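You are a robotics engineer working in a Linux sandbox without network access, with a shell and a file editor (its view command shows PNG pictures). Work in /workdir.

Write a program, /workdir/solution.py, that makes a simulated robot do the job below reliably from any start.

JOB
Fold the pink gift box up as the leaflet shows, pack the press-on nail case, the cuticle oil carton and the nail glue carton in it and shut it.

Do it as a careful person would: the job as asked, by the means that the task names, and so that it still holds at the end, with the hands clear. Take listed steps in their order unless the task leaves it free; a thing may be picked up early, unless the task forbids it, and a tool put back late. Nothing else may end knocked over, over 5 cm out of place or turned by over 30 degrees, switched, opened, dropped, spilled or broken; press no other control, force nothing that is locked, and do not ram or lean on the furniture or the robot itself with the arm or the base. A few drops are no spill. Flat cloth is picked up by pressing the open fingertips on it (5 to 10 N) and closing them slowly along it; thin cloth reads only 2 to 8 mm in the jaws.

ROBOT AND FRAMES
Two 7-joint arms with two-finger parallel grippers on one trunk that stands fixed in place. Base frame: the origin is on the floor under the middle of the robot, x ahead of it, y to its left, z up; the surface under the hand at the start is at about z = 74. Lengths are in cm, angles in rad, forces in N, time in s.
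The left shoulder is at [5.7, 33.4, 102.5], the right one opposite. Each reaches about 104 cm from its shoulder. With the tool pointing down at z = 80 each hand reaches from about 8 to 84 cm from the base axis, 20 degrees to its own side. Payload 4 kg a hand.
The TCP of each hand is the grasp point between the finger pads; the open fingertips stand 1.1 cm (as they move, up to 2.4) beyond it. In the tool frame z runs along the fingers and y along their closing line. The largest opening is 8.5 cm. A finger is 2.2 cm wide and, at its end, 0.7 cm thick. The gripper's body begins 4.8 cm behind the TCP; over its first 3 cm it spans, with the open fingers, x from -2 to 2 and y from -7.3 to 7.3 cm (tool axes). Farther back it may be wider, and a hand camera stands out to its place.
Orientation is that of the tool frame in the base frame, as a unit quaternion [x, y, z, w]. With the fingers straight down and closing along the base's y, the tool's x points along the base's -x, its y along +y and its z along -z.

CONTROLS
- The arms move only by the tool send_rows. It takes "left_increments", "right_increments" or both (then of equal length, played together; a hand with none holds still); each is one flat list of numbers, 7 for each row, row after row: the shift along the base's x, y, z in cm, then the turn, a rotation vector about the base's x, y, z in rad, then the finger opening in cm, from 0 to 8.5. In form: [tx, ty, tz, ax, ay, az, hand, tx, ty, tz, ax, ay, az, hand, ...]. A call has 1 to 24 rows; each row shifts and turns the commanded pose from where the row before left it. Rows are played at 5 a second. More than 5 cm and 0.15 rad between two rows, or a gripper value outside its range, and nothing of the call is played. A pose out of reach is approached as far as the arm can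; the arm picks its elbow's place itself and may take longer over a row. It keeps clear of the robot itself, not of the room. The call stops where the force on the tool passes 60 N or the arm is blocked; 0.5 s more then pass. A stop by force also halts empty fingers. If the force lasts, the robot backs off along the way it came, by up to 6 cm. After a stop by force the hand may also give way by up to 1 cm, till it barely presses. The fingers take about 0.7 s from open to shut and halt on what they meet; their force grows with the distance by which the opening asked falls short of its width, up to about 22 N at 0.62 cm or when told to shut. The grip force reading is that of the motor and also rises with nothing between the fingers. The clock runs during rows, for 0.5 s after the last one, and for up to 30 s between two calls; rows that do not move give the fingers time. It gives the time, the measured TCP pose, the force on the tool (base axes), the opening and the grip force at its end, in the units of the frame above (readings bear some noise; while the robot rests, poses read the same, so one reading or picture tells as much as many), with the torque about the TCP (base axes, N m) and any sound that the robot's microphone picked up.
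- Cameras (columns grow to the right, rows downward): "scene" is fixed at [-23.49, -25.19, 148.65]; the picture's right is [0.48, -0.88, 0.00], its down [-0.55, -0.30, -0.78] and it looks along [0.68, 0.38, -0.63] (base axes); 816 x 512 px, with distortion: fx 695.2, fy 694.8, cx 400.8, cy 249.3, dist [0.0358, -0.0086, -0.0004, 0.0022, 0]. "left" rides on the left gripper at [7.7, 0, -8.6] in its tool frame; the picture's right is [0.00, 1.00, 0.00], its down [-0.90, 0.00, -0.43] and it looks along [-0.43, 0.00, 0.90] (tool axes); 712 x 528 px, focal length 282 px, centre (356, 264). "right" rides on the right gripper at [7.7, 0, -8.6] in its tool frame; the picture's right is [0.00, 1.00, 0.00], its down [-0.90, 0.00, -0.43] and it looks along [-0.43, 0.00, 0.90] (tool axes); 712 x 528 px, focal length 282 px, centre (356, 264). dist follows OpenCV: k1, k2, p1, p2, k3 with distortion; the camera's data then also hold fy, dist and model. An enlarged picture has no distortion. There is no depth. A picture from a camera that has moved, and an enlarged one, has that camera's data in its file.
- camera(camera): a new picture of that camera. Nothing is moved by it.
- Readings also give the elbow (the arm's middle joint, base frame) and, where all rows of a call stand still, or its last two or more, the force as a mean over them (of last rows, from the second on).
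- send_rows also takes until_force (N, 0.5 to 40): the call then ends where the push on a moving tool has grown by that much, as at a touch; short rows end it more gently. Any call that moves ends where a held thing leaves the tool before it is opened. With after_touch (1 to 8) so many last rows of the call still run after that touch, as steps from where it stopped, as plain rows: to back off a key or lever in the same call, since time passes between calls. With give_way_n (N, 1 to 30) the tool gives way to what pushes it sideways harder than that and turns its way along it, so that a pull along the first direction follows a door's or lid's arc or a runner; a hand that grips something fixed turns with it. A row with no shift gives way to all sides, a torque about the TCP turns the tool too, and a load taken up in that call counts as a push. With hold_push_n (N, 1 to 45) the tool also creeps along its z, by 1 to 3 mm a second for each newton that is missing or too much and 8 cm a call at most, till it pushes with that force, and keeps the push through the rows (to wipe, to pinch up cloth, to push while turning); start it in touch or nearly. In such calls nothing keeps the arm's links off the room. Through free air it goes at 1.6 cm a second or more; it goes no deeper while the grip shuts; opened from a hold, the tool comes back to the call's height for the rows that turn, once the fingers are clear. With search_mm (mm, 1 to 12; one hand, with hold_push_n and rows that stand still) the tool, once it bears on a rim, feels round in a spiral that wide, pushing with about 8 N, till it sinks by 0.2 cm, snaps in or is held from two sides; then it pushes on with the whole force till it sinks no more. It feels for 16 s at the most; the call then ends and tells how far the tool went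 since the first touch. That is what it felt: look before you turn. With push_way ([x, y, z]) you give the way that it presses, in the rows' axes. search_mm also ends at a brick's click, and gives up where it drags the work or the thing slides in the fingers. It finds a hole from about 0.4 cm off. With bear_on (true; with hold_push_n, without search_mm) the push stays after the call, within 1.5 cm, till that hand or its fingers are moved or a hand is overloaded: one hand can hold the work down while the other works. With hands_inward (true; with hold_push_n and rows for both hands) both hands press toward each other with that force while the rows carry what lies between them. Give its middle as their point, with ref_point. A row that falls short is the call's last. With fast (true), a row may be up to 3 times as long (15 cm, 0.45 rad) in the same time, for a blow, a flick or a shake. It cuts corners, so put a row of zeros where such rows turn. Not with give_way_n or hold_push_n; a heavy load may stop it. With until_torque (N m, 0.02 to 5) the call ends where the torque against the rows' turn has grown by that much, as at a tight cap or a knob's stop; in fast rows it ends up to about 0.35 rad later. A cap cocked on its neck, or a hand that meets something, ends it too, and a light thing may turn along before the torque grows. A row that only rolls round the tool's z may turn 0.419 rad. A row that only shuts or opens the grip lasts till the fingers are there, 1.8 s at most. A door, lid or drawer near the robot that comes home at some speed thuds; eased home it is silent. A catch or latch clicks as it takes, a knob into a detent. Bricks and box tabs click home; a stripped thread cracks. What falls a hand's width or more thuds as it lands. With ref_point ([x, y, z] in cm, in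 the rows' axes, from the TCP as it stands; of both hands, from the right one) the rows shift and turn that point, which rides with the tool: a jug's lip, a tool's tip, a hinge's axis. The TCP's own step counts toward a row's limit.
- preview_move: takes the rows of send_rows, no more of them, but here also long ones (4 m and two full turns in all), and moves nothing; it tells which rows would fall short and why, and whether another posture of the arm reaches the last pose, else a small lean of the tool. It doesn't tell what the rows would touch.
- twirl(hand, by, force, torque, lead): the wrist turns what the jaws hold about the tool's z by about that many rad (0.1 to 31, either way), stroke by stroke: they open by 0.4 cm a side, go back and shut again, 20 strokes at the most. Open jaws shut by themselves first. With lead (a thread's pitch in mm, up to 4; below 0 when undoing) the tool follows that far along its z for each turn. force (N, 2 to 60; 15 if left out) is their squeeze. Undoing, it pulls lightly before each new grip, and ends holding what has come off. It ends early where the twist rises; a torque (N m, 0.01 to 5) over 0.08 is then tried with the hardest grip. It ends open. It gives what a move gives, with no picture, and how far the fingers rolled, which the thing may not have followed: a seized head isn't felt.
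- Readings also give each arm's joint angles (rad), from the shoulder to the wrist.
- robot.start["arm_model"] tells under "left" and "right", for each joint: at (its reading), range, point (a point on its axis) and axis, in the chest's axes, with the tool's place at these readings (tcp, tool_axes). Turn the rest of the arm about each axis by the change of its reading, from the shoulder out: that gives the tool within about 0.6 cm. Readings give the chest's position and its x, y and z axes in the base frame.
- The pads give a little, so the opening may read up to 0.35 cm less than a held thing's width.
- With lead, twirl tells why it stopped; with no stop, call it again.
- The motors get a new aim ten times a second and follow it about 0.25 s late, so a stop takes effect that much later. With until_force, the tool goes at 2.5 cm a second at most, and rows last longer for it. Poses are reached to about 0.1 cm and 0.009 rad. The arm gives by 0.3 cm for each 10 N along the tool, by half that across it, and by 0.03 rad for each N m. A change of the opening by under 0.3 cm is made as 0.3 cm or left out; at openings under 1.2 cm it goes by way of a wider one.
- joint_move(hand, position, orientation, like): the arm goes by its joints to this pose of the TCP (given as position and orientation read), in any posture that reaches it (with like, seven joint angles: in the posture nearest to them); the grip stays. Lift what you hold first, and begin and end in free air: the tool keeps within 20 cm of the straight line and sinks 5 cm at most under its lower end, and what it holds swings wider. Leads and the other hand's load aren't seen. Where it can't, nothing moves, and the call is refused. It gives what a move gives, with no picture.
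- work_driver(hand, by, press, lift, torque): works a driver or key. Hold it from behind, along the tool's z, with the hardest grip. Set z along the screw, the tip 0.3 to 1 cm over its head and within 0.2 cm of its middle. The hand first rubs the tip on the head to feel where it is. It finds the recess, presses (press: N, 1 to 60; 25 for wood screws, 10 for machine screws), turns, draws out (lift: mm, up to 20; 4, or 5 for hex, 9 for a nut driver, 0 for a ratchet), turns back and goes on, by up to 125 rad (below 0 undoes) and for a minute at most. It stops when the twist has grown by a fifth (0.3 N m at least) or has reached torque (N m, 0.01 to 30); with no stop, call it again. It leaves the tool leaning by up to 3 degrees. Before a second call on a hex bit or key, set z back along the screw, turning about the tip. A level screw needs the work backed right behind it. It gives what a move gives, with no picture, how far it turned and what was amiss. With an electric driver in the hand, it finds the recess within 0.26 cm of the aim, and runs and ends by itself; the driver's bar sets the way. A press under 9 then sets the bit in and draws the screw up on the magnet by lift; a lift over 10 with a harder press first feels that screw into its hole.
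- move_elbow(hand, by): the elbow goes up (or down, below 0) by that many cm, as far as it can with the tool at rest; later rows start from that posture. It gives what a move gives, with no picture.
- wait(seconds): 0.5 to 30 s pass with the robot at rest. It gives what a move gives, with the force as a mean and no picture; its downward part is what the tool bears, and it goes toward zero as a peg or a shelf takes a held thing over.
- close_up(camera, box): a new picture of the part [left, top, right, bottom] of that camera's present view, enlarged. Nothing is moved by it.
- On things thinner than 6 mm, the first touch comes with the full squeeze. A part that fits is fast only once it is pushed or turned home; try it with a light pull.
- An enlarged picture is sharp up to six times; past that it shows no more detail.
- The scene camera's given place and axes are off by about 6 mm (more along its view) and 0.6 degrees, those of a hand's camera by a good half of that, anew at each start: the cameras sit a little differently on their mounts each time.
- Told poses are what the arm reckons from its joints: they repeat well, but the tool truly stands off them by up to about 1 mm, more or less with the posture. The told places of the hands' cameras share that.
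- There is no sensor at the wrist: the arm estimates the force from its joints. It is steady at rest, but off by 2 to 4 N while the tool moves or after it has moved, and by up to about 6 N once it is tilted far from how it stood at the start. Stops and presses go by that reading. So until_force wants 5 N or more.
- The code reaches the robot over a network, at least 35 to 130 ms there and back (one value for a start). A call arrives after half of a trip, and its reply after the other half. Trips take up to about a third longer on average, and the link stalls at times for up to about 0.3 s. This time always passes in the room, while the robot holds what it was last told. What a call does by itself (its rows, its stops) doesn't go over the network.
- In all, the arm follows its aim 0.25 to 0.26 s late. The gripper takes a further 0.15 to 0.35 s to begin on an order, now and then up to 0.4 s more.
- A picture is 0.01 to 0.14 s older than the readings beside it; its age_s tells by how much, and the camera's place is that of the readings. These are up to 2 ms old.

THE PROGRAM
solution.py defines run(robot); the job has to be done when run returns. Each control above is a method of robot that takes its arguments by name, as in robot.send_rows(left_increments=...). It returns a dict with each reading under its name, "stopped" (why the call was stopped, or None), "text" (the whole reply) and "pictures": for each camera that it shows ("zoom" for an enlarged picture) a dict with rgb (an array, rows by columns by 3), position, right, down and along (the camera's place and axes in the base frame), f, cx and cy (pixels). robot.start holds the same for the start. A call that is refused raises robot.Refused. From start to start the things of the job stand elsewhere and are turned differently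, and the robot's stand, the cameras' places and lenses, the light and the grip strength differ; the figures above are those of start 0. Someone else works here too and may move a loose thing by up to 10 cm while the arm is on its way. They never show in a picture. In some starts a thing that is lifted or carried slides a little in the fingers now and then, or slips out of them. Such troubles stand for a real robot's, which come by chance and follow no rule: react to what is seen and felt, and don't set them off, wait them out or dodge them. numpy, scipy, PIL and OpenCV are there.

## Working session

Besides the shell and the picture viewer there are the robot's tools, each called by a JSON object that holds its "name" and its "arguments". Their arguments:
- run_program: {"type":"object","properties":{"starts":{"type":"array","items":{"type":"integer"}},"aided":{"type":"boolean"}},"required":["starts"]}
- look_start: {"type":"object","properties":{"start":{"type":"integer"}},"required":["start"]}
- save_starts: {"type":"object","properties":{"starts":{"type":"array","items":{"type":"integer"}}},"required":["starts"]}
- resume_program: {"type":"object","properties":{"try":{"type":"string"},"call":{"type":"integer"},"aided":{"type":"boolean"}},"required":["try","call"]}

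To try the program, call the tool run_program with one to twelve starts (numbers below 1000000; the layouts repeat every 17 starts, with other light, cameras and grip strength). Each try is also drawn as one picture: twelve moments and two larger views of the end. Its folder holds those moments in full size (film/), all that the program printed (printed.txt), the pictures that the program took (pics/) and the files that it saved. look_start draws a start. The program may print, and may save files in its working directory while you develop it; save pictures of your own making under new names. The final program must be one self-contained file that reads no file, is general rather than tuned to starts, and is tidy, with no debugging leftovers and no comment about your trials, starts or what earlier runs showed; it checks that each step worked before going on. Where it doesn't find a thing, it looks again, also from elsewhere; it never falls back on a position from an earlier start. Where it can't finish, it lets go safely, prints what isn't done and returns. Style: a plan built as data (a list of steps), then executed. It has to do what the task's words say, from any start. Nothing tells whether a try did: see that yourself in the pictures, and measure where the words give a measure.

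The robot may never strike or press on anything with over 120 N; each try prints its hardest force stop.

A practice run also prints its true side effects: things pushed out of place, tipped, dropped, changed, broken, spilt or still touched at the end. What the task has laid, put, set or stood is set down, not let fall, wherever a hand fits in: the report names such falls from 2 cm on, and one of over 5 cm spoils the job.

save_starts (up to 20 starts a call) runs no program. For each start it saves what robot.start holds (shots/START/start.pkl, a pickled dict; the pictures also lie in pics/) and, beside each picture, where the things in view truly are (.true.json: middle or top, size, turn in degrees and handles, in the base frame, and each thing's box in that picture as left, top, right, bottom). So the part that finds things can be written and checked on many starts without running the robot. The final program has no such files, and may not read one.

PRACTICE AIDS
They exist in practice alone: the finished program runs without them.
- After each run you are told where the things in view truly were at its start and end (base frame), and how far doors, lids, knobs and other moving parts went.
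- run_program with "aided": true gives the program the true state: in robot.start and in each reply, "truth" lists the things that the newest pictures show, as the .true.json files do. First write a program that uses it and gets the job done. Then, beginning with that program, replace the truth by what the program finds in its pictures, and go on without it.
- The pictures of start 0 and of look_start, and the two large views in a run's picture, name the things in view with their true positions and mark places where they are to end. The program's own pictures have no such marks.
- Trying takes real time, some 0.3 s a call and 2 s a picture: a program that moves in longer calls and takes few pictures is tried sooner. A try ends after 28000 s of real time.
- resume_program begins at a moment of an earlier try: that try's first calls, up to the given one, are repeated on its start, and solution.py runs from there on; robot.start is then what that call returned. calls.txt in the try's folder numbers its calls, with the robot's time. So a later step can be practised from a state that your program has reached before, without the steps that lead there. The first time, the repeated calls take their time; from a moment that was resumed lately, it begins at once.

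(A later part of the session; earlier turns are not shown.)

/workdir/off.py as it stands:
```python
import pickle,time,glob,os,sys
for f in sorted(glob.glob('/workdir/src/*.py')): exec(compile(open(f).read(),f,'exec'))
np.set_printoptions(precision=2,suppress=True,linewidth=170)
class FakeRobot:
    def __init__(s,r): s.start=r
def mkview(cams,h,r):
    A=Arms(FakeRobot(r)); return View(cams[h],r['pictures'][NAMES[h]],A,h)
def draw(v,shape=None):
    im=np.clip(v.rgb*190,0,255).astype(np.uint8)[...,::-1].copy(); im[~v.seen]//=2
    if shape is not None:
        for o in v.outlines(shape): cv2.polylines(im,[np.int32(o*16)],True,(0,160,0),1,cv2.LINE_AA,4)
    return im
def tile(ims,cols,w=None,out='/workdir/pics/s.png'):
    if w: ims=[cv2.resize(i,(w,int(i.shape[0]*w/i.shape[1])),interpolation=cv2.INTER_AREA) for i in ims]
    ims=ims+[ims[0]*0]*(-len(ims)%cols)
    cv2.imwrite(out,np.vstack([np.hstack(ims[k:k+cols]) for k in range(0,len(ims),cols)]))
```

```bash
cd /workdir; cat proto.py
```

```text
from dev import *
HAND={1:'right',-1:'left'}
def az(s,a): return a if s>0 else 180-a
def O(s,cam,lean=0,toward=0): return ori(az(s,cam),lean,az(s,toward))
def M(s,p): return [s*p[0],p[1],p[2]]
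def sync(g,h): g.cmd[h]=g.meas(h)
def wait(g,t): g.last=g.r.wait(seconds=t); g.n+=1; g.note(g.last)
def hold(g,s,p,lean=25,press=1.1):
    "hand s presses the floor at p (true box coords)"
    h=HAND[s]; H=O(s,0,lean,0)
    g.go(**{h:g.W([p[0],p[1],7],H)}); g.go(**{h:g.W([p[0],p[1],1.3],H)})
    g.touch(h,[0,0,-2]); g.shift(h,[0,0,-press])
def unhold(g,s,up=8):
    h=HAND[s]; g.shift(h,[0,0,up],step=1.5); sync(g,h)
def home(g):
    for s in (1,-1):
        station(g,HAND[s],g.W(M(s,[13,0,14]),O(s,0,10,0)),sw=-0.4 if s>0 else -0.1)
    g.go(left=g.cmd['left'][:2]+(0,),right=g.cmd['right'][:2]+(0,),still=3)
def side(g,s,top=163):
    h=HAND[s]; R=O(s,0); off=(-1.1,0,0)
    P=lambda p,R=R:g.W(M(s,p),R,0,off)
    go=lambda poses,**k:g.path(**{h:poses},**k)
    go([P([13.3,0,7]),P([13.3,0,1])]); g.touch(h,[0,0,-2]); z0=g.tip(h,off=off)[2]
    hold(g,-s,[0,0])
    L=3.6
    go([P([13.3,0,z0-0.1])],step=0.5); go([P([8.15+L,0,z0-0.1])],step=0.3,still=1); g.log('push',h)
    go([P([8.15+L*cd(a),0,z0+L*sd(a)]) for a in range(4,41,4)]+[P([8.15+(L+0.2)*cd(a),0,z0+(L+0.2)*sd(a)]) for a in range(45,76,5)]); g.log('a70',h)
    R2=O(s,0,15,0)
    at=lambda a,r=3.2:P([8.15+r*cd(a)+0.15*sd(a),0,0.15+r*sd(a)-0.15*cd(a)],R2)
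    go([P([11.2,0,3.3]),P([13.2,0,2.6]),P([13.2,0,0.6],R2),at(12,3.3)]+[at(a) for a in np.linspace(25,top,13)],still=2); wait(g,3); g.log('over',h)
    go([at(a) for a in np.linspace(top,60,6)]+[P([12,0,8],R2)]); g.log('side done',h); sync(g,h)
def ear(g,s,e,top=158):
    "e=-1 front, +1 back"
    h=HAND[s]; lean=12; R=O(s,0,lean,0); zt=1.6
    def at(a,r=3.3,gap=0):
        u=np.array([-sd(a),e*cd(a)]); n=np.array([cd(a),e*sd(a)])
        hinge=np.array([8.15+0.1,e*5.8])
        sup=max(1.1*abs(n[0])+1.27*abs(n[1])-n[0]*(z-zt)*math.tan(math.radians(lean)) for z in (zt+0.7,4.3))
        c=hinge+r*u+n*(0.15+sup+gap)
        return g.W(M(s,[c[0],c[1],zt]),R)
    go=lambda poses,**k:g.path(**{h:poses},**k)
    up=lambda P,d=6:(P[0]+[0,0,d],P[1],P[2])
    go([up(at(-40,gap=1)),at(-40,gap=1)]+[at(a) for a in np.linspace(-40,top,18)],still=2); wait(g,3); g.log('ear over',h)
    go([at(a) for a in np.linspace(top,70,6)]+[at(65,gap=1),up(at(65,gap=1))]); g.log('ear done',h); sync(g,h)
def fpt(al,be,r,t=0.15):
    d=lambda a:np.array([-cd(a),sd(a)])
    return np.array([-6.15,0.15])+4.31*d(al)+0.69*d(al+be/2)+r*d(al+be)+t*np.array([-sd(al+be),-cd(al+be)])
def hold2(g,s,p,R,press=1.2):
    h=HAND[s]
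    g.go(**{h:g.W([p[0],p[1],9],R)}); g.go(**{h:g.W([p[0],p[1],1.3],R)})
    g.touch(h,[0,0,-2]); g.shift(h,[0,0,-press])
def gp(g):
    from clear import gap
    return f"gap {gap(g.meas('left')+(g.grip['left'],),g.meas('right')+(g.grip['right'],)):.1f}"
def curl(g,s=1):
    h=HAND[s]; R=O(s,90); off=(1.1,0,0); X=2.0
    P=lambda y,z,R=R,X=X:g.W(M(s,[X,y,z]),R,0,off)
    go=lambda poses,**k:g.path(**{h:poses},**k)
    go([P(-16.4,8),P(-16.4,1)]); g.touch(h,[0,0,-2]); z0=g.tip(h,off=off)[2]
    hold2(g,-s,[-2*s,0],O(-s,90,25,70)); g.log('held '+gp(g),HAND[-s]); hy=g.tip(HAND[-s])[1]
    L=3.6
    go([P(-16.4,z0-0.1)],step=0.5); go([P(-11.15-L,z0-0.1)],step=0.3,still=1); g.log('push',h)
    go([P(-11.15-L*cd(a),z0+L*sd(a)) for a in range(4,41,4)]); g.log('a40',h)
    go([P(y,z) for y,z in ((-13.3,2.85),(-12.6,3.25),(-12,3.55),(-11.2,3.8))],step=0.4); g.log('in',h)
    sh=g.tip(HAND[-s])[1]-hy; print('holder shift',sh)
    R2=O(s,90,20,-90)
    go([P(*(fpt(al,70,2.6)+[sh,0]),R2) for al in (15,30,45,60,75,87)],step=0.6); wait(g,2); g.log('wall '+gp(g),h)
    go([P(*(fpt(al,be,2.6)+[sh,0]),R2) for al,be in ((70,65),(45,50))]+[P(-14,8,R2)]); g.log('rel '+gp(g),h); sync(g,h)
def rebox(g,cam='scene'):
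    g.pic(cam); g.setbox()
def roll(g,s=1,X=4.5):
    h=HAND[s]; o=HAND[-s]
    go=lambda poses,**k:g.path(**{h:poses},**k)
    def lg(t,h=h): g.log(f'{t} w{g.last[h+"_grip_width"]} f{g.last[h+"_grip_force"]} {gp(g)}',h)
    def P(y,z,w,lean):   # y,z: inner tip edge of the rear finger
        R=Rot.from_euler('x',lean,degrees=True).as_matrix()@O(s,0,5,0)
        return g.W(np.array([s*X,y,z])-w/2*np.array([0,cd(lean),sd(lean)]),R,w)
    def A(al,be,w,lean,r=3.4):
        y,z=fpt(al,be,r); return P(y-0.5*min(1,max(0,(200-al-be)/50)),z,w,lean)
    go([P(-14,9,6,20),P(-14,5.5,6,20)],still=2)
    go([A(*a) for a in ((30,40,6,20),(45,50,6,20),(60,55,6,20),(75,65,6,25),(88,75,6,25),(90,90,5.5,25),(90,105,4.8,20))],step=0.6); lg('over')
    for be,lean in ((120,14),(135,6),(147,0),(158,0)):
        y,z=fpt(90,be,3.3); go([P(y,z,(y+6.3)/cd(lean),lean)],step=0.6,still=1); lg(f'{be}')
    go([P(-4.7,1.5,1.6,0)],still=2); lg('pinch')
    R2=O(-s,0,12,0); Q=lambda y,z,w:g.W([-s*4.3,y,z],R2,w)
    unhold(g,-s,7); g.go(**{o:g.W([-s*8,-2,10],R2,6)}); g.path(**{o:[Q(-4.7,7,6),Q(-4.7,0.75,6)]}); lg('other',o)
    g.path(**{o:[Q(-4.6,0.75,3.8),Q(-5.1,0.75,2.4)]},still=2); lg('near',o)
    g.path(**{o:[Q(-5.8,0.75,0)],h:[P(-5.8,1.5,0,0)]},still=5); lg('both',o); lg('both')
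    print([l for l in g.last['text'].split('\n') if ':' not in l or 'sound' in l])
    go([P(-4.3,1.5,3,0)],still=2); g.shift(h,[0,0,5.5]); sync(g,h); R=O(s,0,5,0)
    go([g.W([s*X,-5.75,7,],R,0),g.W([s*X,-5.75,5.6],R,0)],still=3); g.touch(h,[0,0,-2]); lg('top'); sync(g,o)
    g.shift(o,[0,0,0],g=1.25,still=2); lg('loose',o); g.shift(h,[0,0,-1.4],still=3); lg('pressed')
    print([l for l in g.last['text'].split('\n') if ':' not in l or 'sound' in l])
    g.shift(o,[0,0,0],g=0,still=3); lg('tight',o); wait(g,2)
    g.shift(o,[0,0,0],g=3,still=3); g.shift(o,[0,0,8]); sync(g,o); lg('off',o); unhold(g,s,5)
def nudge(g,s):
    h=HAND[s]; R=O(s,0,12,0); P=lambda x,z:g.W([s*x,0,z],R,0,(-1.1,0,0))
    g.path(**{h:[P(10.5,8),P(10.5,2.8),P(7.9,2.8)]},step=1.5); wait(g,2); g.log('nudge',h)
    g.path(**{h:[P(10,2.8),P(10.5,8)]}); g.log('nudged',h)
def RX(a): return Rot.from_euler('x',a,degrees=True).as_matrix()
def apart(g,y=0,z=14): g.go(left=g.W([-13,y,z],O(-1,0,10,0)),right=g.W([13,y,z],O(1,0,10,0)))
def tilt(g,s=1,top=92,pre=0.3):
    h=HAND[s]; go=lambda poses,**k:g.path(**{h:poses},**k)
    def at(th,d):
        R=RX(10-20*th/90)@O(s,90); zc=3.0; L=12.45-d
        return g.W([s*1.0,6.15-L*cd(th)+zc*sd(th),0.15+L*sd(th)+zc*cd(th)],R,0,(1.1,0,0))
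    up=lambda P,d=6:(P[0]+[0,0,d],P[1],P[2])
    go([up(at(0,-1)),at(0,-1),at(0,pre)])
    for a in (15,30,50,70,85,top):
        go([at(t,pre) for t in np.linspace(getattr(g,'th',0),a,4)[1:]],step=1.2); g.th=a; g.pic('scene'); g.log(f'tilt {a} '+gp(g),h)
    wait(g,3)
    go([at(t,pre) for t in np.linspace(top,50,8)]+[at(45,-2),up(at(45,-2),3)],step=1.5); g.pic('scene'); g.log('tilted',h); sync(g,h)
def crease(g,s,hinge,out,length,R,R2,top=170,holder=None):
    "fold a flat panel; out: horizontal outward direction; tool x face -1.1"
    h=HAND[s]; off=(-1.1,0,0); hinge=np.array([*hinge,0.]); out=np.array([*out,0.])
    P=lambda r,z,R=R:g.W(hinge+r*out+[0,0,z],R,0,off)
    go=lambda poses,**k:g.path(**{h:poses},**k)
    go([P(length+0.9,7),P(length+0.9,1)]); g.touch(h,[0,0,-2]); z0=g.tip(h,off=off)[2]
    if holder: holder()
    L=length-0.65
    go([P(length+0.9,z0-0.1)],step=0.5); go([P(L,z0-0.1)],step=0.3,still=1); g.log('push '+gp(g),h)
    go([P(L*cd(a),z0+L*sd(a)) for a in range(4,41,4)]+[P((L+0.2)*cd(a),z0+(L+0.2)*sd(a)) for a in range(45,76,5)]); g.log('a70',h)
    r=length-0.9
    at=lambda a,r=r:P(r*cd(a)+0.15*sd(a),0.15+r*sd(a)-0.15*cd(a),R2)
    go([P(length*0.72,length*0.77),P(length+0.8,length*0.6),P(length+0.8,0.6,R2),at(14,r+0.1)]+[at(a) for a in np.linspace(25,top,13)],still=2); wait(g,3); g.pic('scene'); g.log('over '+gp(g),h)
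    go([at(a) for a in np.linspace(top,60,6)]+[P(length,8,R2)]); g.pic('scene'); g.log('done',h); sync(g,h)
def lidframe(g):
    g.pic('scene')
    t=g.T['pink gift box back wall']; b=g.T['pink gift box']; g.yaw=b['yaw']; g.B=rz(g.yaw)
    g.c=np.array(t['pivot'])-g.B@[0,6.15,0]; g.c[2]=74
def wing(g,s,top=170,holder=None):
    crease(g,s,(s*7.7,17.3),(s,0),3.5,O(s,0),O(s,0,15,0),top,holder)
def flap(g,s,top=180,holder=None,X=2):
    crease(g,s,(s*X,21.72),(0,1),3.48,O(s,90),O(s,90,15,90),top,holder)
def repress(g,h,press=1.2): sync(g,h); g.shift(h,[0,0,-press])
def crease(g,s,hinge,out,length,R,R2,top=170,holder=None):
    h=HAND[s]; off=(-1.1,0,0); hinge=np.array([*hinge,0.]); out=np.array([*out,0.])
    P=lambda r,z,R=R:g.W(hinge+r*out+[0,0,z],R,0,off)
    go=lambda poses,**k:g.path(**{h:poses},**k)
    go([P(length+0.9,7),P(length+0.9,1)]); g.touch(h,[0,0,-2]); z0=g.tip(h,off=off)[2]
    holder()
    L=length-0.65; r=length-1.0
    go([P(length+0.9,z0-0.1)],step=0.5); go([P(L,z0-0.1)],step=0.3,still=1); g.log('push '+gp(g),h)
    go([P(L*cd(a),z0+L*sd(a)) for a in range(4,49,4)]+[P(0.15,r+0.15)],step=0.4); g.pic('scene'); g.log('a90',h)
    at=lambda a:P(r*cd(a)+0.15*sd(a),0.15+r*sd(a)-0.15*cd(a))
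    go([at(a) for a in np.linspace(100,top,8)],still=2); wait(g,3); g.pic('scene'); g.log('over '+gp(g),h)
    go([at(a) for a in np.linspace(top,75,6)]+[P(1.5,8)]); g.pic('scene'); g.log('done',h); sync(g,h)
def bear(g,h,n=22):
    g.send({h:[[0]*6+[0]]*5},hold_push_n=n,bear_on=True); sync(g,h); g.log('bear',h)
def hold3(g,s,p,R):
    h=HAND[s]
    g.path(**{h:[g.W([p[0],p[1],9],R),g.W([p[0],p[1],0.8],R)]}); bear(g,h)
def crease(g,s,hinge,out,length,R,R2,top=170,holder=None):
    h=HAND[s]; o=HAND[-s]; off=(-1.1,0,0); hinge=np.array([*hinge,0.]); out=np.array([*out,0.])
    P=lambda r,z,R=R:g.W(hinge+r*out+[0,0,z],R,0,off)
    go=lambda poses,**k:g.path(**{h:poses},**k)
    holder()
    go([P(length+0.9,7),P(length+0.9,1)]); g.touch(h,[0,0,-2]); z0=g.tip(h,off=off)[2]; g.log('table',h,o)
    r=length-1.0
    go([P(length+0.9,z0+0.04)],step=0.5,still=1); g.log('up',h); go([P(length-1.5,z0+0.04)],step=0.2,until_force=6); g.log('edge',h,o)
    L=(g.tip(h,off=off)-hinge)@out-0.55; print('L',L)
    go([P(L,z0+0.04)],step=0.3,still=1); g.log('push '+gp(g),h,o)
    go([P(L*cd(a),z0+L*sd(a)) for a in range(4,49,4)]+[P(0.15,r+0.15)],step=0.4); g.pic('scene'); g.log('a90',h)
    at=lambda a:P(r*cd(a)+0.15*sd(a),0.15+r*sd(a)-0.15*cd(a))
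    go([at(a) for a in np.linspace(100,top,8)],still=2); wait(g,3); g.pic('scene'); g.log('over '+gp(g),h,o)
    go([at(a) for a in np.linspace(top,75,6)]+[P(1.5,8)]); g.pic('scene'); g.log('done',h); sync(g,h)
def crease(g,s,hinge,out,length,R,R2,top=170,holder=None):
    h=HAND[s]; o=HAND[-s]; off=(-1.1,0,0); hinge=np.array([*hinge,0.]); out=np.array([*out,0.])
    P=lambda r,z,R=R:g.W(hinge+r*out+[0,0,z],R,0,off)
    go=lambda poses,**k:g.path(**{h:poses},**k)
    holder()
    go([P(length+0.9,7),P(length+0.9,1)]); g.touch(h,[0,0,-2]); z0=g.tip(h,off=off)[2]
    r=length-1.0
    go([P(length-1.5,z0+0.03)],step=0.2,until_force=6)
    L=(g.tip(h,off=off)-hinge)@out; print('L %.2f'%L)
    go([P(L-0.8,z0+0.02)],step=0.3,still=1); g.log('push '+gp(g),h)
    A=lambda a:P((L*cd(a)-np.interp(a,[0,20,50],[0.8,1.1,0.5])),z0+L*sd(a)*np.interp(a,[0,50],[1,0.85]))
    go([A(a) for a in range(3,22,3)]); g.pic('scene'); g.log('a21',h)
    go([A(a) for a in range(25,51,5)]); g.pic('scene'); g.log('a50',h)
    go([P(0.15,r+0.15)],step=0.4); g.pic('scene'); g.log('a90',h)
    at=lambda a:P(r*cd(a)+0.15*sd(a),0.15+r*sd(a)-0.15*cd(a))
    go([at(a) for a in np.linspace(100,top,8)],still=2); wait(g,3); g.pic('scene'); g.log('over '+gp(g),h,o)
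    go([at(a) for a in np.linspace(top,75,6)]+[P(1.5,8)]); g.pic('scene'); g.log('done',h); sync(g,h)
def tipback(g,s=1,th=44):
    h=HAND[s]; go=lambda poses,**k:g.path(**{h:poses},**k)
    def at(t,w,up=0):
        R=RX(-(t-22))@O(s,90); p=np.array([0,6.15,0.15])+RX(-t)@np.array([s*8.15,-5.6,1.9])
        return g.W(p-up*R[:,2],R,w)
    go([at(th,4,7),at(th,4)]); g.log('round '+gp(g),h); go([at(th,0)],still=4); g.log('gripped',h)
    unhold(g,-s,7); g.go(**{HAND[-s]:g.W([-s*13,17,18],O(-s,0,10,0))})
    go([at(t,0) for t in np.linspace(th,0,8)]); g.pic('scene'); g.log('back',h)
    go([at(0,3)],still=3); go([at(0,3,8)]); g.pic('scene'); g.log('off',h)
def lidpt(b,l,d,t=0.15):
    return np.array([6.15,0.15])+4.29*np.array([cd(b),sd(b)])+d*np.array([cd(b+l),sd(b+l)])+t*np.array([sd(b+l),-cd(b+l)])
def close(g,s=-1,b0=44):
    h=HAND[s]; o=HAND[-s]; go=lambda poses,**k:g.path(**{h:poses},**k)
    H=O(-s,0,25,-40)
    g.path(**{o:[g.W([-s*5,-6.1,10],H),g.W([-s*5,-6.1,5.3],H)]}); bear(g,o,12)
    def P(y,z,lean=0): return g.W([s*1.5,y,z],RX(-lean)@O(s,90),0,(-1.1,0,0))
    def lg(t): g.pic('scene'); g.log(t+' '+gp(g),h)
    def C(b,l,d=11.28): y,z=lidpt(b,l,d); return P(y+0.05,z-2.0)
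    y,z=lidpt(b0-5,0,11.28)
    go([P(y+1,z+8),P(y+1,z-2)])
    for b,l in ((60,10),(75,12),(88,14)): go([C(b,l)],step=1); lg(f'{b},{l}')
    for b,l in ((90,30),(90,45),(88,60),(85,72),(85,79),(87,82),(90,85),(90,88),(90,90)):
        go([P(*lidpt(b,l,9.2),8)],step=1); lg(f'{b},{l}')
    g.shift(h,[0,0,-0.5],still=2); lg('press'); wait(g,3); g.zoom([0,0,2],10)
    g.shift(h,[0,0,2],step=0.4); lg('up'); g.shift(h,[0,0,6]); unhold(g,-s); apart(g,0,16); wait(g,3); lg('end'); g.zoom([0,0,2],10)
def flappt(b,l,f,r): return lidpt(b,l,11.28,0)+r*np.array([cd(b+l+f),sd(b+l+f)])+0.15*np.array([sd(b+l+f),-cd(b+l+f)])
def close(g,s=-1,b0=44):
    h=HAND[s]; o=HAND[-s]; go=lambda poses,**k:g.path(**{h:poses},**k); go2=lambda poses,**k:g.path(**{o:poses},**k)
    H=O(-s,90,15,-80)
    Q=lambda y,z,R=H:g.W([-s*1.5,y,z],R,0,(1.1,0,0))
    go2([Q(-4.9,10),Q(-4.9,5.4)]); bear(g,o,20)
    def P(y,z,lean=0): return g.W([s*1.0,y,z],O(s,90,lean,45),0,(-1.1,0,0))
    def lg(t,h=h): g.pic('scene'); g.log(t+' '+gp(g),h)
    def C(b,l,d=11.28): y,z=lidpt(b,l,d); return P(y+0.05,z-1.0)
    y,z=lidpt(b0-5,0,11.28)
    go([P(y+1,z+8),P(y+1,z-1)])
    go([C(60,10),C(75,12),C(88,14)],step=1); lg('88,14')
    go([P(*lidpt(90,20,7),8),P(*lidpt(90,24,3.8),15)],step=1); lg('slid')
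    go([P(*lidpt(90,l,3.8),15) for l in (35,45)],step=0.5); lg('45')
    sync(g,o); go2([Q(-5,6),Q(-9,7)]); lg('holder off')
    go([P(*lidpt(90,l,3.8),15) for l in (55,66)],step=0.5); lg('66')
    R=O(-s,90,10,-60)
    y,z=flappt(90,66,50,2.4); go2([Q(y-1,z+0.8,R)])
    for l,f in ((66,60),(66,75),(66,90),(66,104)):
        go2([Q(*flappt(90,l,f,2.4),R)],step=0.3); lg(f'flap {f}',o)
    for l in (71,76):
        g.path(**{o:[Q(*flappt(90,l,104,2.4),R)],h:[P(*lidpt(90,l,3.8),15)]},step=0.3); lg(f'down {l}',o)
    g.zoom([0,-3,4],8)
    go2([Q(-6.5,5.3,R)],step=0.5); lg('B off',o)
    R=O(-s,90,5,-60); go2([Q(-7,9,R),Q(-2.5,9,R),Q(-2.5,6.5,R)]); lg('B on lid',o)
    go([P(5,14,15)]); g.go(**{h:g.W([s*13,4,18],O(s,45,10,0))}); lg('A off')
    for z in (5.6,5.0,4.6,4.3,4.0): go2([Q(-2.5,z,R)],step=0.3); lg(f'z {z}',o)
    wait(g,3); go2([Q(-2.5,7,R)],step=0.5); lg('up',o); apart(g,0,16); lg('apart'); wait(g,10); lg('10s');  wait(g,30); lg('40s'); g.zoom([0,0,2],10)
def bear(g,h,n=25):
    g.send({h:[[0]*6+[0]]*5},hold_push_n=n,bear_on=True,push_way=[0,0,-1]); sync(g,h); g.log('bear',h)
def crease(g,s,hinge,out,length,R,R2,top=170,holder=None,push=13):
    h=HAND[s]; o=HAND[-s]; off=(-1.1,0,0); hinge=np.array([*hinge,0.]); out=np.array([*out,0.])
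    P=lambda r,z,R=R:g.W(hinge+r*out+[0,0,z],R,0,off)
    go=lambda poses,**k:g.path(**{h:poses},**k)
    rz_=lambda:((g.tip(h,off=off)-hinge)@out,g.tip(h,off=off)[2])
    def lg(t): g.pic('scene'); g.log(t+' r%.2f z%.2f '%rz_()+gp(g),h,o)
    holder()
    go([P(length+0.9,7),P(length+0.9,1)]); g.touch(h,[0,0,-2]); z0=g.tip(h,off=off)[2]
    r=length-1.0
    go([P(length-1.5,z0+0.03)],step=0.2,until_force=6); L=rz_()[0]; lg('edge')
    way=[float(x) for x in -g.B@out]
    n=9; g.send({h:[[0]*7]*4+[[0,0,0.55*L/n,0,0,0,0]]*n},hold_push_n=push,push_way=way); lg('lift'); sync(g,h)
    go([P(rz_()[0]-0.7,rz_()[1])]+[P((L-0.7)*cd(a),0.15+(L-0.7)*sd(a)) for a in (50,60,70,80)]+[P(0.15,r+0.15)],step=0.4); lg('a90')
    at=lambda a:P(r*cd(a)+0.15*sd(a),0.15+r*sd(a)-0.15*cd(a))
    go([at(a) for a in np.linspace(95,top,2+int((top-95)/12))],still=2); wait(g,3); lg('over')
    go([at(a) for a in np.linspace(top,75,6)]+[P(2.5,8)]); lg('done'); sync(g,h)
def crease(g,s,hinge,out,length,R,R2,top=170,holder=None):
    h=HAND[s]; o=HAND[-s]; off=(-1.1,0,0); hinge=np.array([*hinge,0.]); out=np.array([*out,0.])
    P=lambda r,z,R=R:g.W(hinge+r*out+[0,0,z],R,0,off)
    go=lambda poses,**k:g.path(**{h:poses},**k)
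    rz_=lambda:((g.tip(h,off=off)-hinge)@out,g.tip(h,off=off)[2])
    def lg(t): g.pic('scene'); g.log(t+' r%.2f z%.2f '%rz_()+gp(g),h)
    holder()
    r=length-1.0
    for attempt in range(4):
        go([P(length+0.9,3 if attempt else 7),P(length+0.9,1)]); g.touch(h,[0,0,-2]); z0=g.tip(h,off=off)[2]
        go([P(length-1.5,z0+0.02)],step=0.2,until_force=6); L=rz_()[0]; F0=g.F(h)
        A=lambda a:P((L*cd(a)-np.interp(a,[0,20,50],[0.9,1.1,0.7])),z0+L*sd(a)*np.interp(a,[0,50],[1,0.85]))
        go([P(L-0.45,z0),A(0),A(0)]+[A(a) for a in range(4,49,4)]); lg('a48')
        if (g.F(h)-F0)@out>4: break
    go([P(0.15,r+0.15)],step=0.4); lg('a90')
    at=lambda a:P(r*cd(a)+0.15*sd(a),0.15+r*sd(a)-0.15*cd(a))
    go([at(a) for a in np.linspace(95,top,2+int((top-95)/12))],still=2); wait(g,3); lg('over')
    go([at(a) for a in np.linspace(top,75,6)]+[P(2.5,8)]); lg('done'); sync(g,h)
def close(g,s=-1,b0=44):
    h=HAND[s]; o=HAND[-s]; go=lambda poses,**k:g.path(**{h:poses},**k); go2=lambda poses,**k:g.path(**{o:poses},**k)
    H=RX(25)@O(-s,90)
    Q=lambda y,z,R=H:g.W([-s*0.5,y,z],R,0,(1.1,0,0))
    go2([Q(-5.4,10),Q(-5.4,5.6)]); bear(g,o,25)
    def P(y,z,lean=0): return g.W([s*0.5,y,z],RX(-lean)@O(s,90),0,(-1.1,0,0))
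    def lg(t,h=h): g.pic('scene'); g.log(t+' '+gp(g),h)
    def C(b,l,d=11.28): y,z=lidpt(b,l,d); return P(y+0.05,z-1.0)
    y,z=lidpt(b0-5,0,11.28)
    go([P(y+1,z+8),P(y+1,z-1)])
    go([C(60,10),C(75,12),C(88,14)],step=1); lg('88,14')
    go([P(*lidpt(90,22,7),10),P(*lidpt(90,30,3.5),20),P(*lidpt(90,40,1.8),27)],step=1); lg('slid')
    go([P(*lidpt(90,l,1.7,0.0),27) for l in (50,58)],step=0.5); lg('58')
    bear(g,h,18); lg('flat')
    sync(g,o); go2([Q(-5.8,5.5),Q(-9,6.5)]); lg('holder off')
    R=RX(8)@O(-s,90)
    y,z=flappt(90,63,50,2.4); go2([Q(y-1,z+0.8,R)])
    for l,f in ((63,65),(63,85),(63,104),(70,104),(76,104)):
        go2([Q(*flappt(90,l,f,2.4),R)],step=0.3); lg(f'flap {l} {f}',o)
    g.zoom([0,-3,4],8)
    go([P(*lidpt(90,80,1.7,-0.4),10)]); lg('A 10')
    go2([Q(-6.5,5.3,R)],step=0.5); lg('B off',o)
    R=RX(5)@O(-s,90); go([P(4,7,10)],step=0.5); lg('A up'); go([P(5,14,15)]); g.go(**{h:g.W([s*13,4,18],O(s,45,10,0))}); lg('A off')
    go2([Q(-7,9,R),Q(-2.5,9,R),Q(-2.5,6.5,R)]); lg('B on lid',o)
    for z in (5.6,5.0,4.6,4.3): go2([Q(-2.5,z,R)],step=0.3); lg(f'z {z}',o)
    wait(g,3); go2([Q(-2.5,7,R)],step=0.5); lg('up',o); apart(g,0,16); lg('apart'); wait(g,10); lg('10s');  wait(g,30); lg('40s'); g.zoom([0,0,2],10)
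ITEMS={'press-on nail case':(4.8,1.7,-3.9,90),'cuticle oil carton':(2.2,2.0,1.0,0),'nail glue carton':(2.8,1.7,4.9,0)}
def pack(g,name,under=0.3):
    w,ht,X,dy=ITEMS[name]; h='right'
    g.pic('right'); t=g.T[name]; a=(t['yaw']+dy+80)%180-80
    R=ori(a); c=np.array(t['centre']); c[2]=74.8
    def P(z,o): return (c+[0,0,z+reach(w)],R,o)
    def lg(t): g.log(f"{t} w{g.last[h+'_grip_width']} f{g.last[h+'_grip_force']}",h)
    g.path(right=[P(10,w+1.5),P(0.6,w+1.5)]); lg('round')
    for u in (-0.3,0.0,under): g.go(right=P(0.6,w-u),still=3); lg(f'grip {u}')
    g.go(right=P(9,w-under)); lg('up')
    Q=lambda z,o:g.W([X,0.3,z+reach(o)-reach(w)*1+0],O(1,90),o)
    Q=lambda z,o:(g.c+g.B@[X,0.3,z+reach(w)],g.B@O(1,90),o)
    g.path(right=[Q(9,w-under),Q(1.6,w-under)]); lg('in'); g.touch(h,[0,0,-1.2]); lg('down')
    g.shift(h,[0,0,0.1],g=w+0.45,still=3); lg('open'); g.go(right=Q(10,w+0.45)); g.pic('right'); print(g.T[name]['centre'],g.T[name]['yaw'],g.B.T@(np.array(g.T[name]['centre'])-g.c))
def RY(a): return Rot.from_euler('y',a,degrees=True).as_matrix()
def close(g,s=-1,b0=44,zf=4.6):
    h=HAND[s]; o=HAND[-s]; go=lambda poses,**k:g.path(**{h:poses},**k); go2=lambda poses,**k:g.path(**{o:poses},**k)
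    Q=lambda y,z,lean,side=8:g.W([-s*1.0,y,z],RY(-s*side)@RX(lean)@O(-s,90),0,(1.1,0,0))
    go2([Q(-5.4,10,25,0),Q(-5.4,5.6,25,0)]); bear(g,o,25)
    def P(y,z,lean=0,side=8): return g.W([s*1.0,y,z],RY(s*side)@RX(-lean)@O(s,90),0,(-1.1,0,0))
    def lg(t,h=h): g.pic('scene'); g.log(t+' '+gp(g),h)
    def C(b,l,d=11.28): y,z=lidpt(b,l,d); return P(y+0.05,z-1.0)
    y,z=lidpt(b0-5,0,11.28)
    go([P(y+1,z+8),P(y+1,z-1)])
    go([C(60,10),C(75,12),C(88,14),P(*lidpt(90,22,7),10),P(*lidpt(90,30,3.5),20),P(*lidpt(90,40,1.8),27)],step=1)
    go([P(*lidpt(90,l,1.7,0.0),27) for l in (50,58)],step=0.5)
    bear(g,h,18); lg('flat')
    sync(g,o); y,z=flappt(90,63,50,2.4); go2([Q(-5.8,5.5,25,0),Q(-9,6.5,25,0),Q(y-1,z+0.8,8)])
    go2([Q(*flappt(90,l,f,2.4),8) for l,f in ((63,65),(63,85),(63,104),(69,104))],step=0.3); lg('flap',o)
    go([P(*lidpt(90,85,1.7,-0.45),3)]); lg('A up')
    go2([Q(-7,5.2,8),Q(-7,8.5,8),Q(-3,8.5,8)]); lg('B off',o)
    go2([Q(-3,zf,8)],step=0.4); lg('B down',o)
    go([P(5,7,5),P(5,12,10)]); lg('A off'); wait(g,3); go2([Q(-3,8,8)],step=0.5); lg('up',o)
    g.go(left=g.W([-13,0,16],O(-1,90)),right=g.W([13,0,16],O(1,90))); wait(g,20); lg('20s'); g.zoom([0,0,2],10)
def close(g,s=-1,b0=44,zf=4.6):
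    h=HAND[s]; o=HAND[-s]; go=lambda poses,**k:g.path(**{h:poses},**k); go2=lambda poses,**k:g.path(**{o:poses},**k)
    Q=lambda y,z,lean,side=10,X=1.0:g.W([-s*X,y,z],RY(-s*side)@RX(lean)@O(-s,90),0,(1.1,0,0))
    go2([Q(-5.4,10,25,0),Q(-5.4,5.6,25,0)]); bear(g,o,25)
    def P(y,z,lean=0,side=10): return g.W([s*1.0,y,z],RY(s*side)@RX(-lean)@O(s,90),0,(-1.1,0,0))
    def lg(t,h=h): g.pic('scene'); g.log(t+' '+gp(g),h)
    def C(b,l,d=11.28): y,z=lidpt(b,l,d); return P(y+0.05,z-1.0)
    y,z=lidpt(b0-5,0,11.28)
    go([P(y+1,z+8),P(y+1,z-1)])
    go([C(60,10),C(75,12),C(88,14),P(*lidpt(90,22,7),10),P(*lidpt(90,30,3.5),20),P(*lidpt(90,40,1.8),27)],step=1)
    go([P(*lidpt(90,l,1.7,0.0),27) for l in (50,58)],step=0.5)
    bear(g,h,18); lg('flat')
    sync(g,o); y,z=flappt(90,63,50,2.4); go2([Q(-5.8,5.5,25,0),Q(-9,6.5,25,0),Q(y-1,z+0.8,12)])
    go2([Q(*flappt(90,l,f,2.4),12) for l,f in ((63,65),(63,85),(63,104),(69,104))],step=0.3); lg('flap',o)
    go([P(*lidpt(90,85,1.7,-0.45),6)]); lg('A up')
    go2([Q(-7,5.2,12),Q(-7.5,8.5,12,X=3),Q(-4.3,8.5,0,5,X=5)]); lg('B off',o)
    go2([Q(-4.3,5.2,0,5,X=5)],step=0.6); bear(g,o,20); lg('B down',o)
    sync(g,h); go([P(5,6,5),P(7.5,6,5),P(7.5,3.3,5)]); lg('A off')
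    g.touch(h,[0,-1.6,0],f=8); lg('back'); wait(g,3); go([P(8,3.3,5),P(8,10,5)]); lg('A away'); sync(g,o)
    go2([Q(-4.3,8,0,5,X=5)],step=0.5); lg('up',o)
    g.go(left=g.W([-13,0,16],O(-1,90)),right=g.W([13,0,16],O(1,90))); wait(g,20); lg('20s'); g.zoom([0,0,2],10)
```

```bash
cd /workdir; cat dev.py; cat solution.py; cat t2.py t4.py; cat lay.py | head -40
```

```text
import numpy as np, math, pickle, time
from scipy.spatial.transform import Rotation as Rot
np.set_printoptions(precision=2, suppress=True, linewidth=160)
def unit(v):
    v=np.array(v,float); return v/np.linalg.norm(v)
def frame(z,y):
    z=unit(z); y=np.array(y,float); y=unit(y-z*(y@z)); return np.column_stack([np.cross(y,z),y,z])
def rz(deg): return Rot.from_euler('z',deg,degrees=True).as_matrix()
def sd(a): return math.sin(math.radians(a))
def cd(a): return math.cos(math.radians(a))
DOWN=frame([0,0,-1],[0,1,0])
def reach(w):
    "tip beyond TCP at opening w"
    return 2.38-5.72+math.sqrt(5.72**2-(w/2-0.6)**2)+0.03
def ori(cam,lean=0,toward=0):
    "camera azimuth (box frame, deg); body leans by lean deg toward azimuth"
    R=rz(cam-180)@DOWN
    return Rot.from_rotvec(math.radians(lean)*np.array([-sd(toward),cd(toward),0])).as_matrix()@R
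SHORT={'left side':'Ls','right side':'Rs','left front ear':'Lfe','right front ear':'Rfe','left back ear':'Lbe','right back ear':'Rbe','front wall':'fw','wall top':'wt','inner wall':'iw','back wall':'bw','lid':'lid','lid flap':'flap','left lid wing':'Lw','right lid wing':'Rw'}
class Rig:
    def __init__(s,robot):
        s.r=robot; s.last=robot.start; s.cmd={}; s.grip={}; s.n=0; s.T={}
        for h in ('left','right'):
            s.cmd[h]=s.meas(h); s.grip[h]=min(8.5,max(0,robot.start[h+'_grip_width']))
            if s.grip[h]<0.05: s.grip[h]=0
        s.note(robot.start); s.setbox()
    def note(s,r):
        s.fresh={t['name']:t for t in r.get('truth',[])}; s.T.update(s.fresh)
    def setbox(s):
        if 'pink gift box' not in s.fresh: s.pic('scene')
        b=s.T['pink gift box']; s.c=np.array(b['centre']); s.c[2]=74; s.B=rz(b['yaw']); s.yaw=b['yaw']
    def pic(s,cam):
        r=s.r.camera(camera=cam); s.note(r); s.n+=1; return r
    def zoom(s,p,half=12,cam='scene'):
        P=s.r.start['pictures'].get('scene') or s.pic('scene')['pictures']['scene']
        d=s.c+s.B@np.array(p,float)-P['position']; z=d@P['along']
        u=P['cx']+P['f']*(d@P['right'])/z; v=P['cy']+P['f']*(d@P['down'])/z; w=P['f']*half/z
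        r=s.r.close_up(camera='scene',box=[max(0,u-w*1.3),max(0,v-w),min(816,u+w*1.3),min(512,v+w)]); s.n+=1; s.note(r)
    def meas(s,h):
        return np.array(s.last[h+'_position'],float), Rot.from_quat(s.last[h+'_orientation']).as_matrix()
    def W(s,tip,R,g=0,off=(0,0,0)):
        "tip (box frame) -> tcp pose"
        Rw=s.B@R
        return (s.c+s.B@np.array(tip,float)-Rw@(np.array([0,0,reach(g)])+off),Rw,g)
    def tip(s,h,cmd=False,off=(0,0,0)):
        p,R=s.cmd[h] if cmd else s.meas(h)
        return s.B.T@(p+R@(np.array([0,0,reach(s.grip[h])])+off)-s.c)
    def F(s,h): return s.B.T@np.array(s.last[h+'_wrist_force'])
    def send(s,rows,**kw):
        n=len(next(iter(rows.values())))
        for k in range(0,n,24):
            s.last=s.r.send_rows(**{h+'_increments':[float(x) for r in v[k:k+24] for x in r] for h,v in rows.items()},**kw); s.n+=1
            s.note(s.last)
            if s.last['stopped'] is None and k+24>=n:
                for h in rows:
                    if np.linalg.norm(s.meas(h)[0]-s.cmd[h][0])>2.0: print('OFF',h,s.meas(h)[0]-s.cmd[h][0],[l for l in s.last['text'].split('\n') if 'row' in l],s.last[h+'_joint angles'])
            if s.last['stopped']:
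                if 'until_force' not in kw: print('STOP',s.last['stopped'])
                for h in rows: s.cmd[h]=s.meas(h)
                break
        return s.last
    def path(s,left=None,right=None,step=3.0,turn=0.14,still=0,**kw):
        T={h:v for h,v in (('left',left),('right',right)) if v is not None}
        rows={h:[] for h in T}
        for i in range(max(len(v) for v in T.values())):
            n=1
            for h,v in T.items():
                p,R,g=v[min(i,len(v)-1)]; p0,R0=s.cmd[h]
                n=max(n,math.ceil(np.linalg.norm(p-p0)/step-1e-6),math.ceil(Rot.from_matrix(R@R0.T).magnitude()/turn))
            for h,v in T.items():
                p,R,g=v[min(i,len(v)-1)]; p0,R0=s.cmd[h]
                rows[h]+=[list((np.array(p)-p0)/n)+list(Rot.from_matrix(R@R0.T).as_rotvec()/n)+[g]]*n
                s.cmd[h]=(np.array(p,float),R); s.grip[h]=g
        for h in T: rows[h]+=[[0]*6+[s.grip[h]]]*still
        return s.send(rows,**kw)
    def go(s,left=None,right=None,**kw):
        return s.path(left and [left],right and [right],**kw)
    def shift(s,h,d,g=None,**kw):
        p,R=s.cmd[h]
        return s.go(**{h:(p+s.B@np.array(d,float),R,s.grip[h] if g is None else g)},**kw)
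    def touch(s,h,d,f=5,step=0.25):
        s.shift(h,d,step=step,until_force=f); return s.last['stopped']
    def ang(s):
        return ' '.join(f"{v}={s.fresh['pink gift box '+k]['now']:.0f}" for k,v in SHORT.items() if 'pink gift box '+k in s.fresh and s.changed(k))
    def changed(s,k):
        v=s.fresh['pink gift box '+k]['now']; P=s.__dict__.setdefault('prev',{})
        if abs(v-P.get(k,0))>=0.9: P[k]=v; return True
    def boxd(s):
        b=s.fresh.get('pink gift box')
        if not b: return ''
        d=s.B.T@(np.array(b['centre'])-s.c)
        return f"box {d[0]:.1f},{d[1]:.1f},{d[2]:.1f},{b['yaw']-s.yaw:.0f} t{b['tilt']}"
    def log(s,tag,*hs):
        f=lambda v,k=2:','.join(f'{x:.{k}f}' for x in v)
        snd=[l for l in s.last['text'].split('\n') if 'sound' in l or 'heard' in l or 'click' in l or 'short' in l]
        print(f'#{s.n}',tag,*[f"{h[0]}[{f(s.tip(h))}] F[{f(s.F(h),1)}]" for h in hs],'|',s.ang(),'|',s.boxd(),*snd)

class Model:
    def __init__(s,start,h):
        m=start['arm_model'][h]; C=np.array(start['chest axes']).T; o=np.array(start['chest position'])
        s.at=np.array(m['at']); s.lim=np.array(m['range']); s.pt=np.array(m['point'])@C.T+o
        s.ax=np.array([unit(a) for a in m['axis']])@C.T; s.tcp=C@m['tcp']+o; s.R=C@np.array(m['tool_axes']).T; s.h=h
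    def fk(s,q):
        R=np.eye(3); t=np.zeros(3); P=[];A=[]
        Rs=Rot.from_rotvec(s.ax*(np.array(q)-s.at)[:,None]).as_matrix()
        for i in range(7):
            P.append(R@s.pt[i]+t); A.append(R@s.ax[i])
            t=t+R@(s.pt[i]-Rs[i]@s.pt[i]); R=R@Rs[i]
        return R@s.tcp+t,R@s.R,np.array(P),np.array(A)
    def ik(s,p,R,q=None,sw=0.0):
        "posture with q3 near sw"
        best=None
        side=1 if s.h=='left' else -1
        az=math.atan2(p[1]-s.pt[1][1],p[0]-s.pt[1][0])
        for q7 in (-2,0,2):
            q=np.array([-side*az,0.7,sw,1.5,0,1.0,q7])
            for it in range(60):
                c,Rc,P,A=s.fk(q)
                e=np.r_[(p-c)/30,Rot.from_matrix(R@Rc.T).as_rotvec(),sw-q[2]]
                J=np.vstack([np.cross(A,c-P).T/30,A.T,np.eye(7)[2]])
                dq=np.linalg.solve(J.T@J+1e-3*np.eye(7),J.T@e); q=q+dq*min(1,0.4/max(1e-9,abs(dq).max()))
                if abs(e).max()<1e-4: break
            q=(q+np.pi)%(2*np.pi)-np.pi
            if abs(e).max()<1e-3: return q
        return None
MODELS={}
def station(g,h,pose,sw=-0.4):
    if h not in MODELS: MODELS[h]=Model(g.r.start if 'arm_model' in g.r.start else pickle.load(open('/workdir/shots/11/start.pkl','rb')),h)
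    p,R,w=pose
    q=MODELS[h].ik(p,R,sw=sw)
    g.last=g.r.joint_move(hand=h,position=[float(x) for x in p],orientation=[float(x) for x in Rot.from_matrix(R).as_quat()],like=[float(x) for x in np.clip(q,-3.05,3.05)]); g.n+=1
    g.note(g.last); g.cmd[h]=(p,R)
    if g.last['stopped']: print('station',h,q,np.array(g.last[h+'_joint angles']),g.last['stopped'] or '')
import pickle,time
for f in ('a_base','b_arms'): exec(open(f'/workdir/src/{f}.py').read())
def run(robot):
    A=Arms(robot); out=[]; t0=time.time()
    b=[t for t in robot.start['truth'] if t['name']=='pink gift box'][0]; x,y=b['centre'][:2]
    def shot(h):
        A.picture(h); out.append((h,A.reading))
    A.play({h:[Pose(A.aim[h].point*[1,1,0]+[0,0,114],A.aim[h].axes,0.0)] for h in NAMES})
    for poses in ({LEFT:((40,20,40),180),RIGHT:((40,-14,40),180)},
                  {LEFT:((x+8,y+11,35),0),RIGHT:((x+4,y-15,35),0)},
                  {LEFT:((x+2,y+10,29),90),RIGHT:((x+2,y-10,29),-75)}):
        order=(LEFT,RIGHT) if poses[LEFT][0][1]>A.aim[LEFT].point[1] else (RIGHT,LEFT)
        for h in order:
            try: A.station(h,BASE.pose(poses[h][0],facing(poses[h][1])))
            except Trouble as e: print('trouble',e)
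            print(h,np.round(A.read(h,'joint angles'),1).tolist(),A.reading['t'],end=' ')
        print()
        for h in NAMES: shot(h)
    pickle.dump(out,open('survey.pkl','wb')); print(time.time()-t0)
from off import *
ims=[]
for d in sorted(glob.glob('runs/047*')):
    S=pickle.load(open(d+'/survey.pkl','rb')); cams={h:Camera() for h in NAMES}
    V=[mkview(cams,h,r) for h,r in S]; t=time.time()
    b=search(Box(Frame(45,15,-90),{},'floor'),V[:2]); t1=time.time()
    b0,q0=fit(b,V); b,q=fit(b0,V,cameras=list(cams.values()))
    T=[x for x in S[0][1]['truth'] if x['name']=='pink gift box'][0]
    print(d,np.array(b0.frame),round(q0,2),np.array(b.frame),round(q,2),T['centre'],T['yaw'],[c.error for c in cams.values()],round(t1-t,1),round(time.time()-t1,1))
    for v in V: bb,q=fit(b,[v]); print('   ',np.array(bb.frame)-b.frame,round(q,2))
    ims+=[draw(V[k],b) for k in (0,3,5)]
tile(ims,3,560)
from off import *
def roomim(R,boxes=()):
    im=np.full(R.SIZE+(3,),255,np.uint8); im[R.from_any<0]=(90,90,90); im[R.from_tall<0]=(0,0,200); im[int(R.near_edge*2)]=(255,0,0)
    im=cv2.resize(im,None,fx=2,fy=2,interpolation=0)
    for b,col in zip(boxes,((200,0,200),(0,160,0),(255,100,0),(0,150,255))):
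        for f in b.faces(np.array([0,0,500])): cv2.polylines(im,[np.int32((f[:,:2]-R.CORNER)[:,::-1]*4)],True,col,1)
    return im[::-1,::-1][40:360,60:460].copy()
TRAY={n:90 for n in PANELS if 'side' in n or 'ear' in n or n in('front wall','wall top','inner wall')}
def plan(R,b):
    t=time.time(); F=b.frame if sin(b.frame.yaw)<0 else b.frame.child(0,0,180)
    c={h:R.awkwardness(F,side_stances(h))[0] for h in NAMES}; h=min(c,key=c.get); s=h if F is b.frame else -h
    b1=b.folded({NAMES[s]+' side':88})
    A=R.best_place(b1,TRAY_STANCES); r=R.route(b1,A); b2=b._replace(frame=A); b3=b2.folded(TRAY); B=R.best_place(b3,LID_STANCES); r2=R.route(b3,B)
    f=lambda a:np.round(np.array(a),1)
    pen=lambda bb,r:np.min(R.at(R.from_any,*carried(np.array(r),footprint(bb))))
    print(f(b.frame),'first',h,f(list(c.values())),'A',f(A),f(R.awkwardness(A,TRAY_STANCES)),'via',f(r[10]),f(pen(b1,r)),'B',f(B),f(R.awkwardness(B,LID_STANCES)),f(pen(b3,r2)),'edge',R.near_edge,round(time.time()-t,1))
    return roomim(R,[b,b2,b3._replace(frame=B)])
if __name__=='__main__':
  ims=[]
  for d in sorted(glob.glob('runs/047*')):
    S=pickle.load(open(d+'/survey.pkl','rb')); cams={h:Camera() for h in NAMES}
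    V=[mkview(cams,h,r) for h,r in S]
    b=search(Box(Frame(45,15,-90),{},'floor'),V[:2]); b,q=fit(b,V); b,q=fit(b,V,cameras=list(cams.values()))
    ims.append(plan(Room(V[:4],b),b))
  tile(ims,3)
import json,numpy as np,cv2,math,sys
half=np.array([(0,-15.4),(7.55,-15.4),(7.75,-10.46),(8.3,-10.46),(8.45,-11.3),(11.3,-11.3),(12.3,-9.3),(12.42,-5.8),(12.42,5.8),(12.3,8.7),(11.3,10.7),(7.7,10.7),(9.3,11.6),(11.2,14.9),(11.2,19.8),(7.7,21.3),(7.5,21.72),(6,25.2),(0,25.2)])
out=np.vstack([half,half[::-1]*[-1,1]])
S=3.6;W,H=400,290
im=np.full((H*5,W*4,3),255,np.uint8)
for s in range(17):
    T={}
    for c in ('scene','left','right'):
        for t in json.load(open(f'shots/{s}/pics/000_{c}.true.json'))['things']: T[t['name']]=t
    o=np.array([(s%4)*W+W/2+20,(s//4)*H+H+30])
    px=lambda P:(o+np.c_[-P[:,1],-P[:,0]]*S).astype(np.int32)
    def poly(t,pts,col):
        a=math.radians(t['yaw']);R=np.array([[math.cos(a),-math.sin(a)],[math.sin(a),math.cos(a)]])
        cv2.polylines(im,[px(pts@R.T+t['centre'][:2])],True,col,1,cv2.LINE_AA)
    for n,t in T.items():
        if n=='pink gift box': poly(t,out,(160,60,230)); poly(t,np.array([(-8.15,-6.15),(8.15,-6.15),(8.15,6.15),(-8.15,6.15)]),(160,60,230)); b=t
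        elif 'size' in t and 'centre' in t: poly(t,np.array([(-1,-1),(1,-1),(1,1),(-1,1)])*np.array(t['size'][:2])/2,(0,0,0))
    cv2.line(im,*map(tuple,px(np.array([[20,0],[80,0.]]))),(200,200,200))
    cv2.line(im,*map(tuple,px(np.array([[50,-45],[50,50.]]))),(200,200,200))
    cv2.putText(im,f"{s}: {b['centre'][:2]} {b['yaw']}",((s%4)*W+5,(s//4)*H+H-8),0,0.5,(0,0,0))
    cv2.rectangle(im,((s%4)*W,(s//4)*H),((s%4+1)*W,(s//4+1)*H),(0,0,0))
cv2.imwrite('pics/s.png',im)
```

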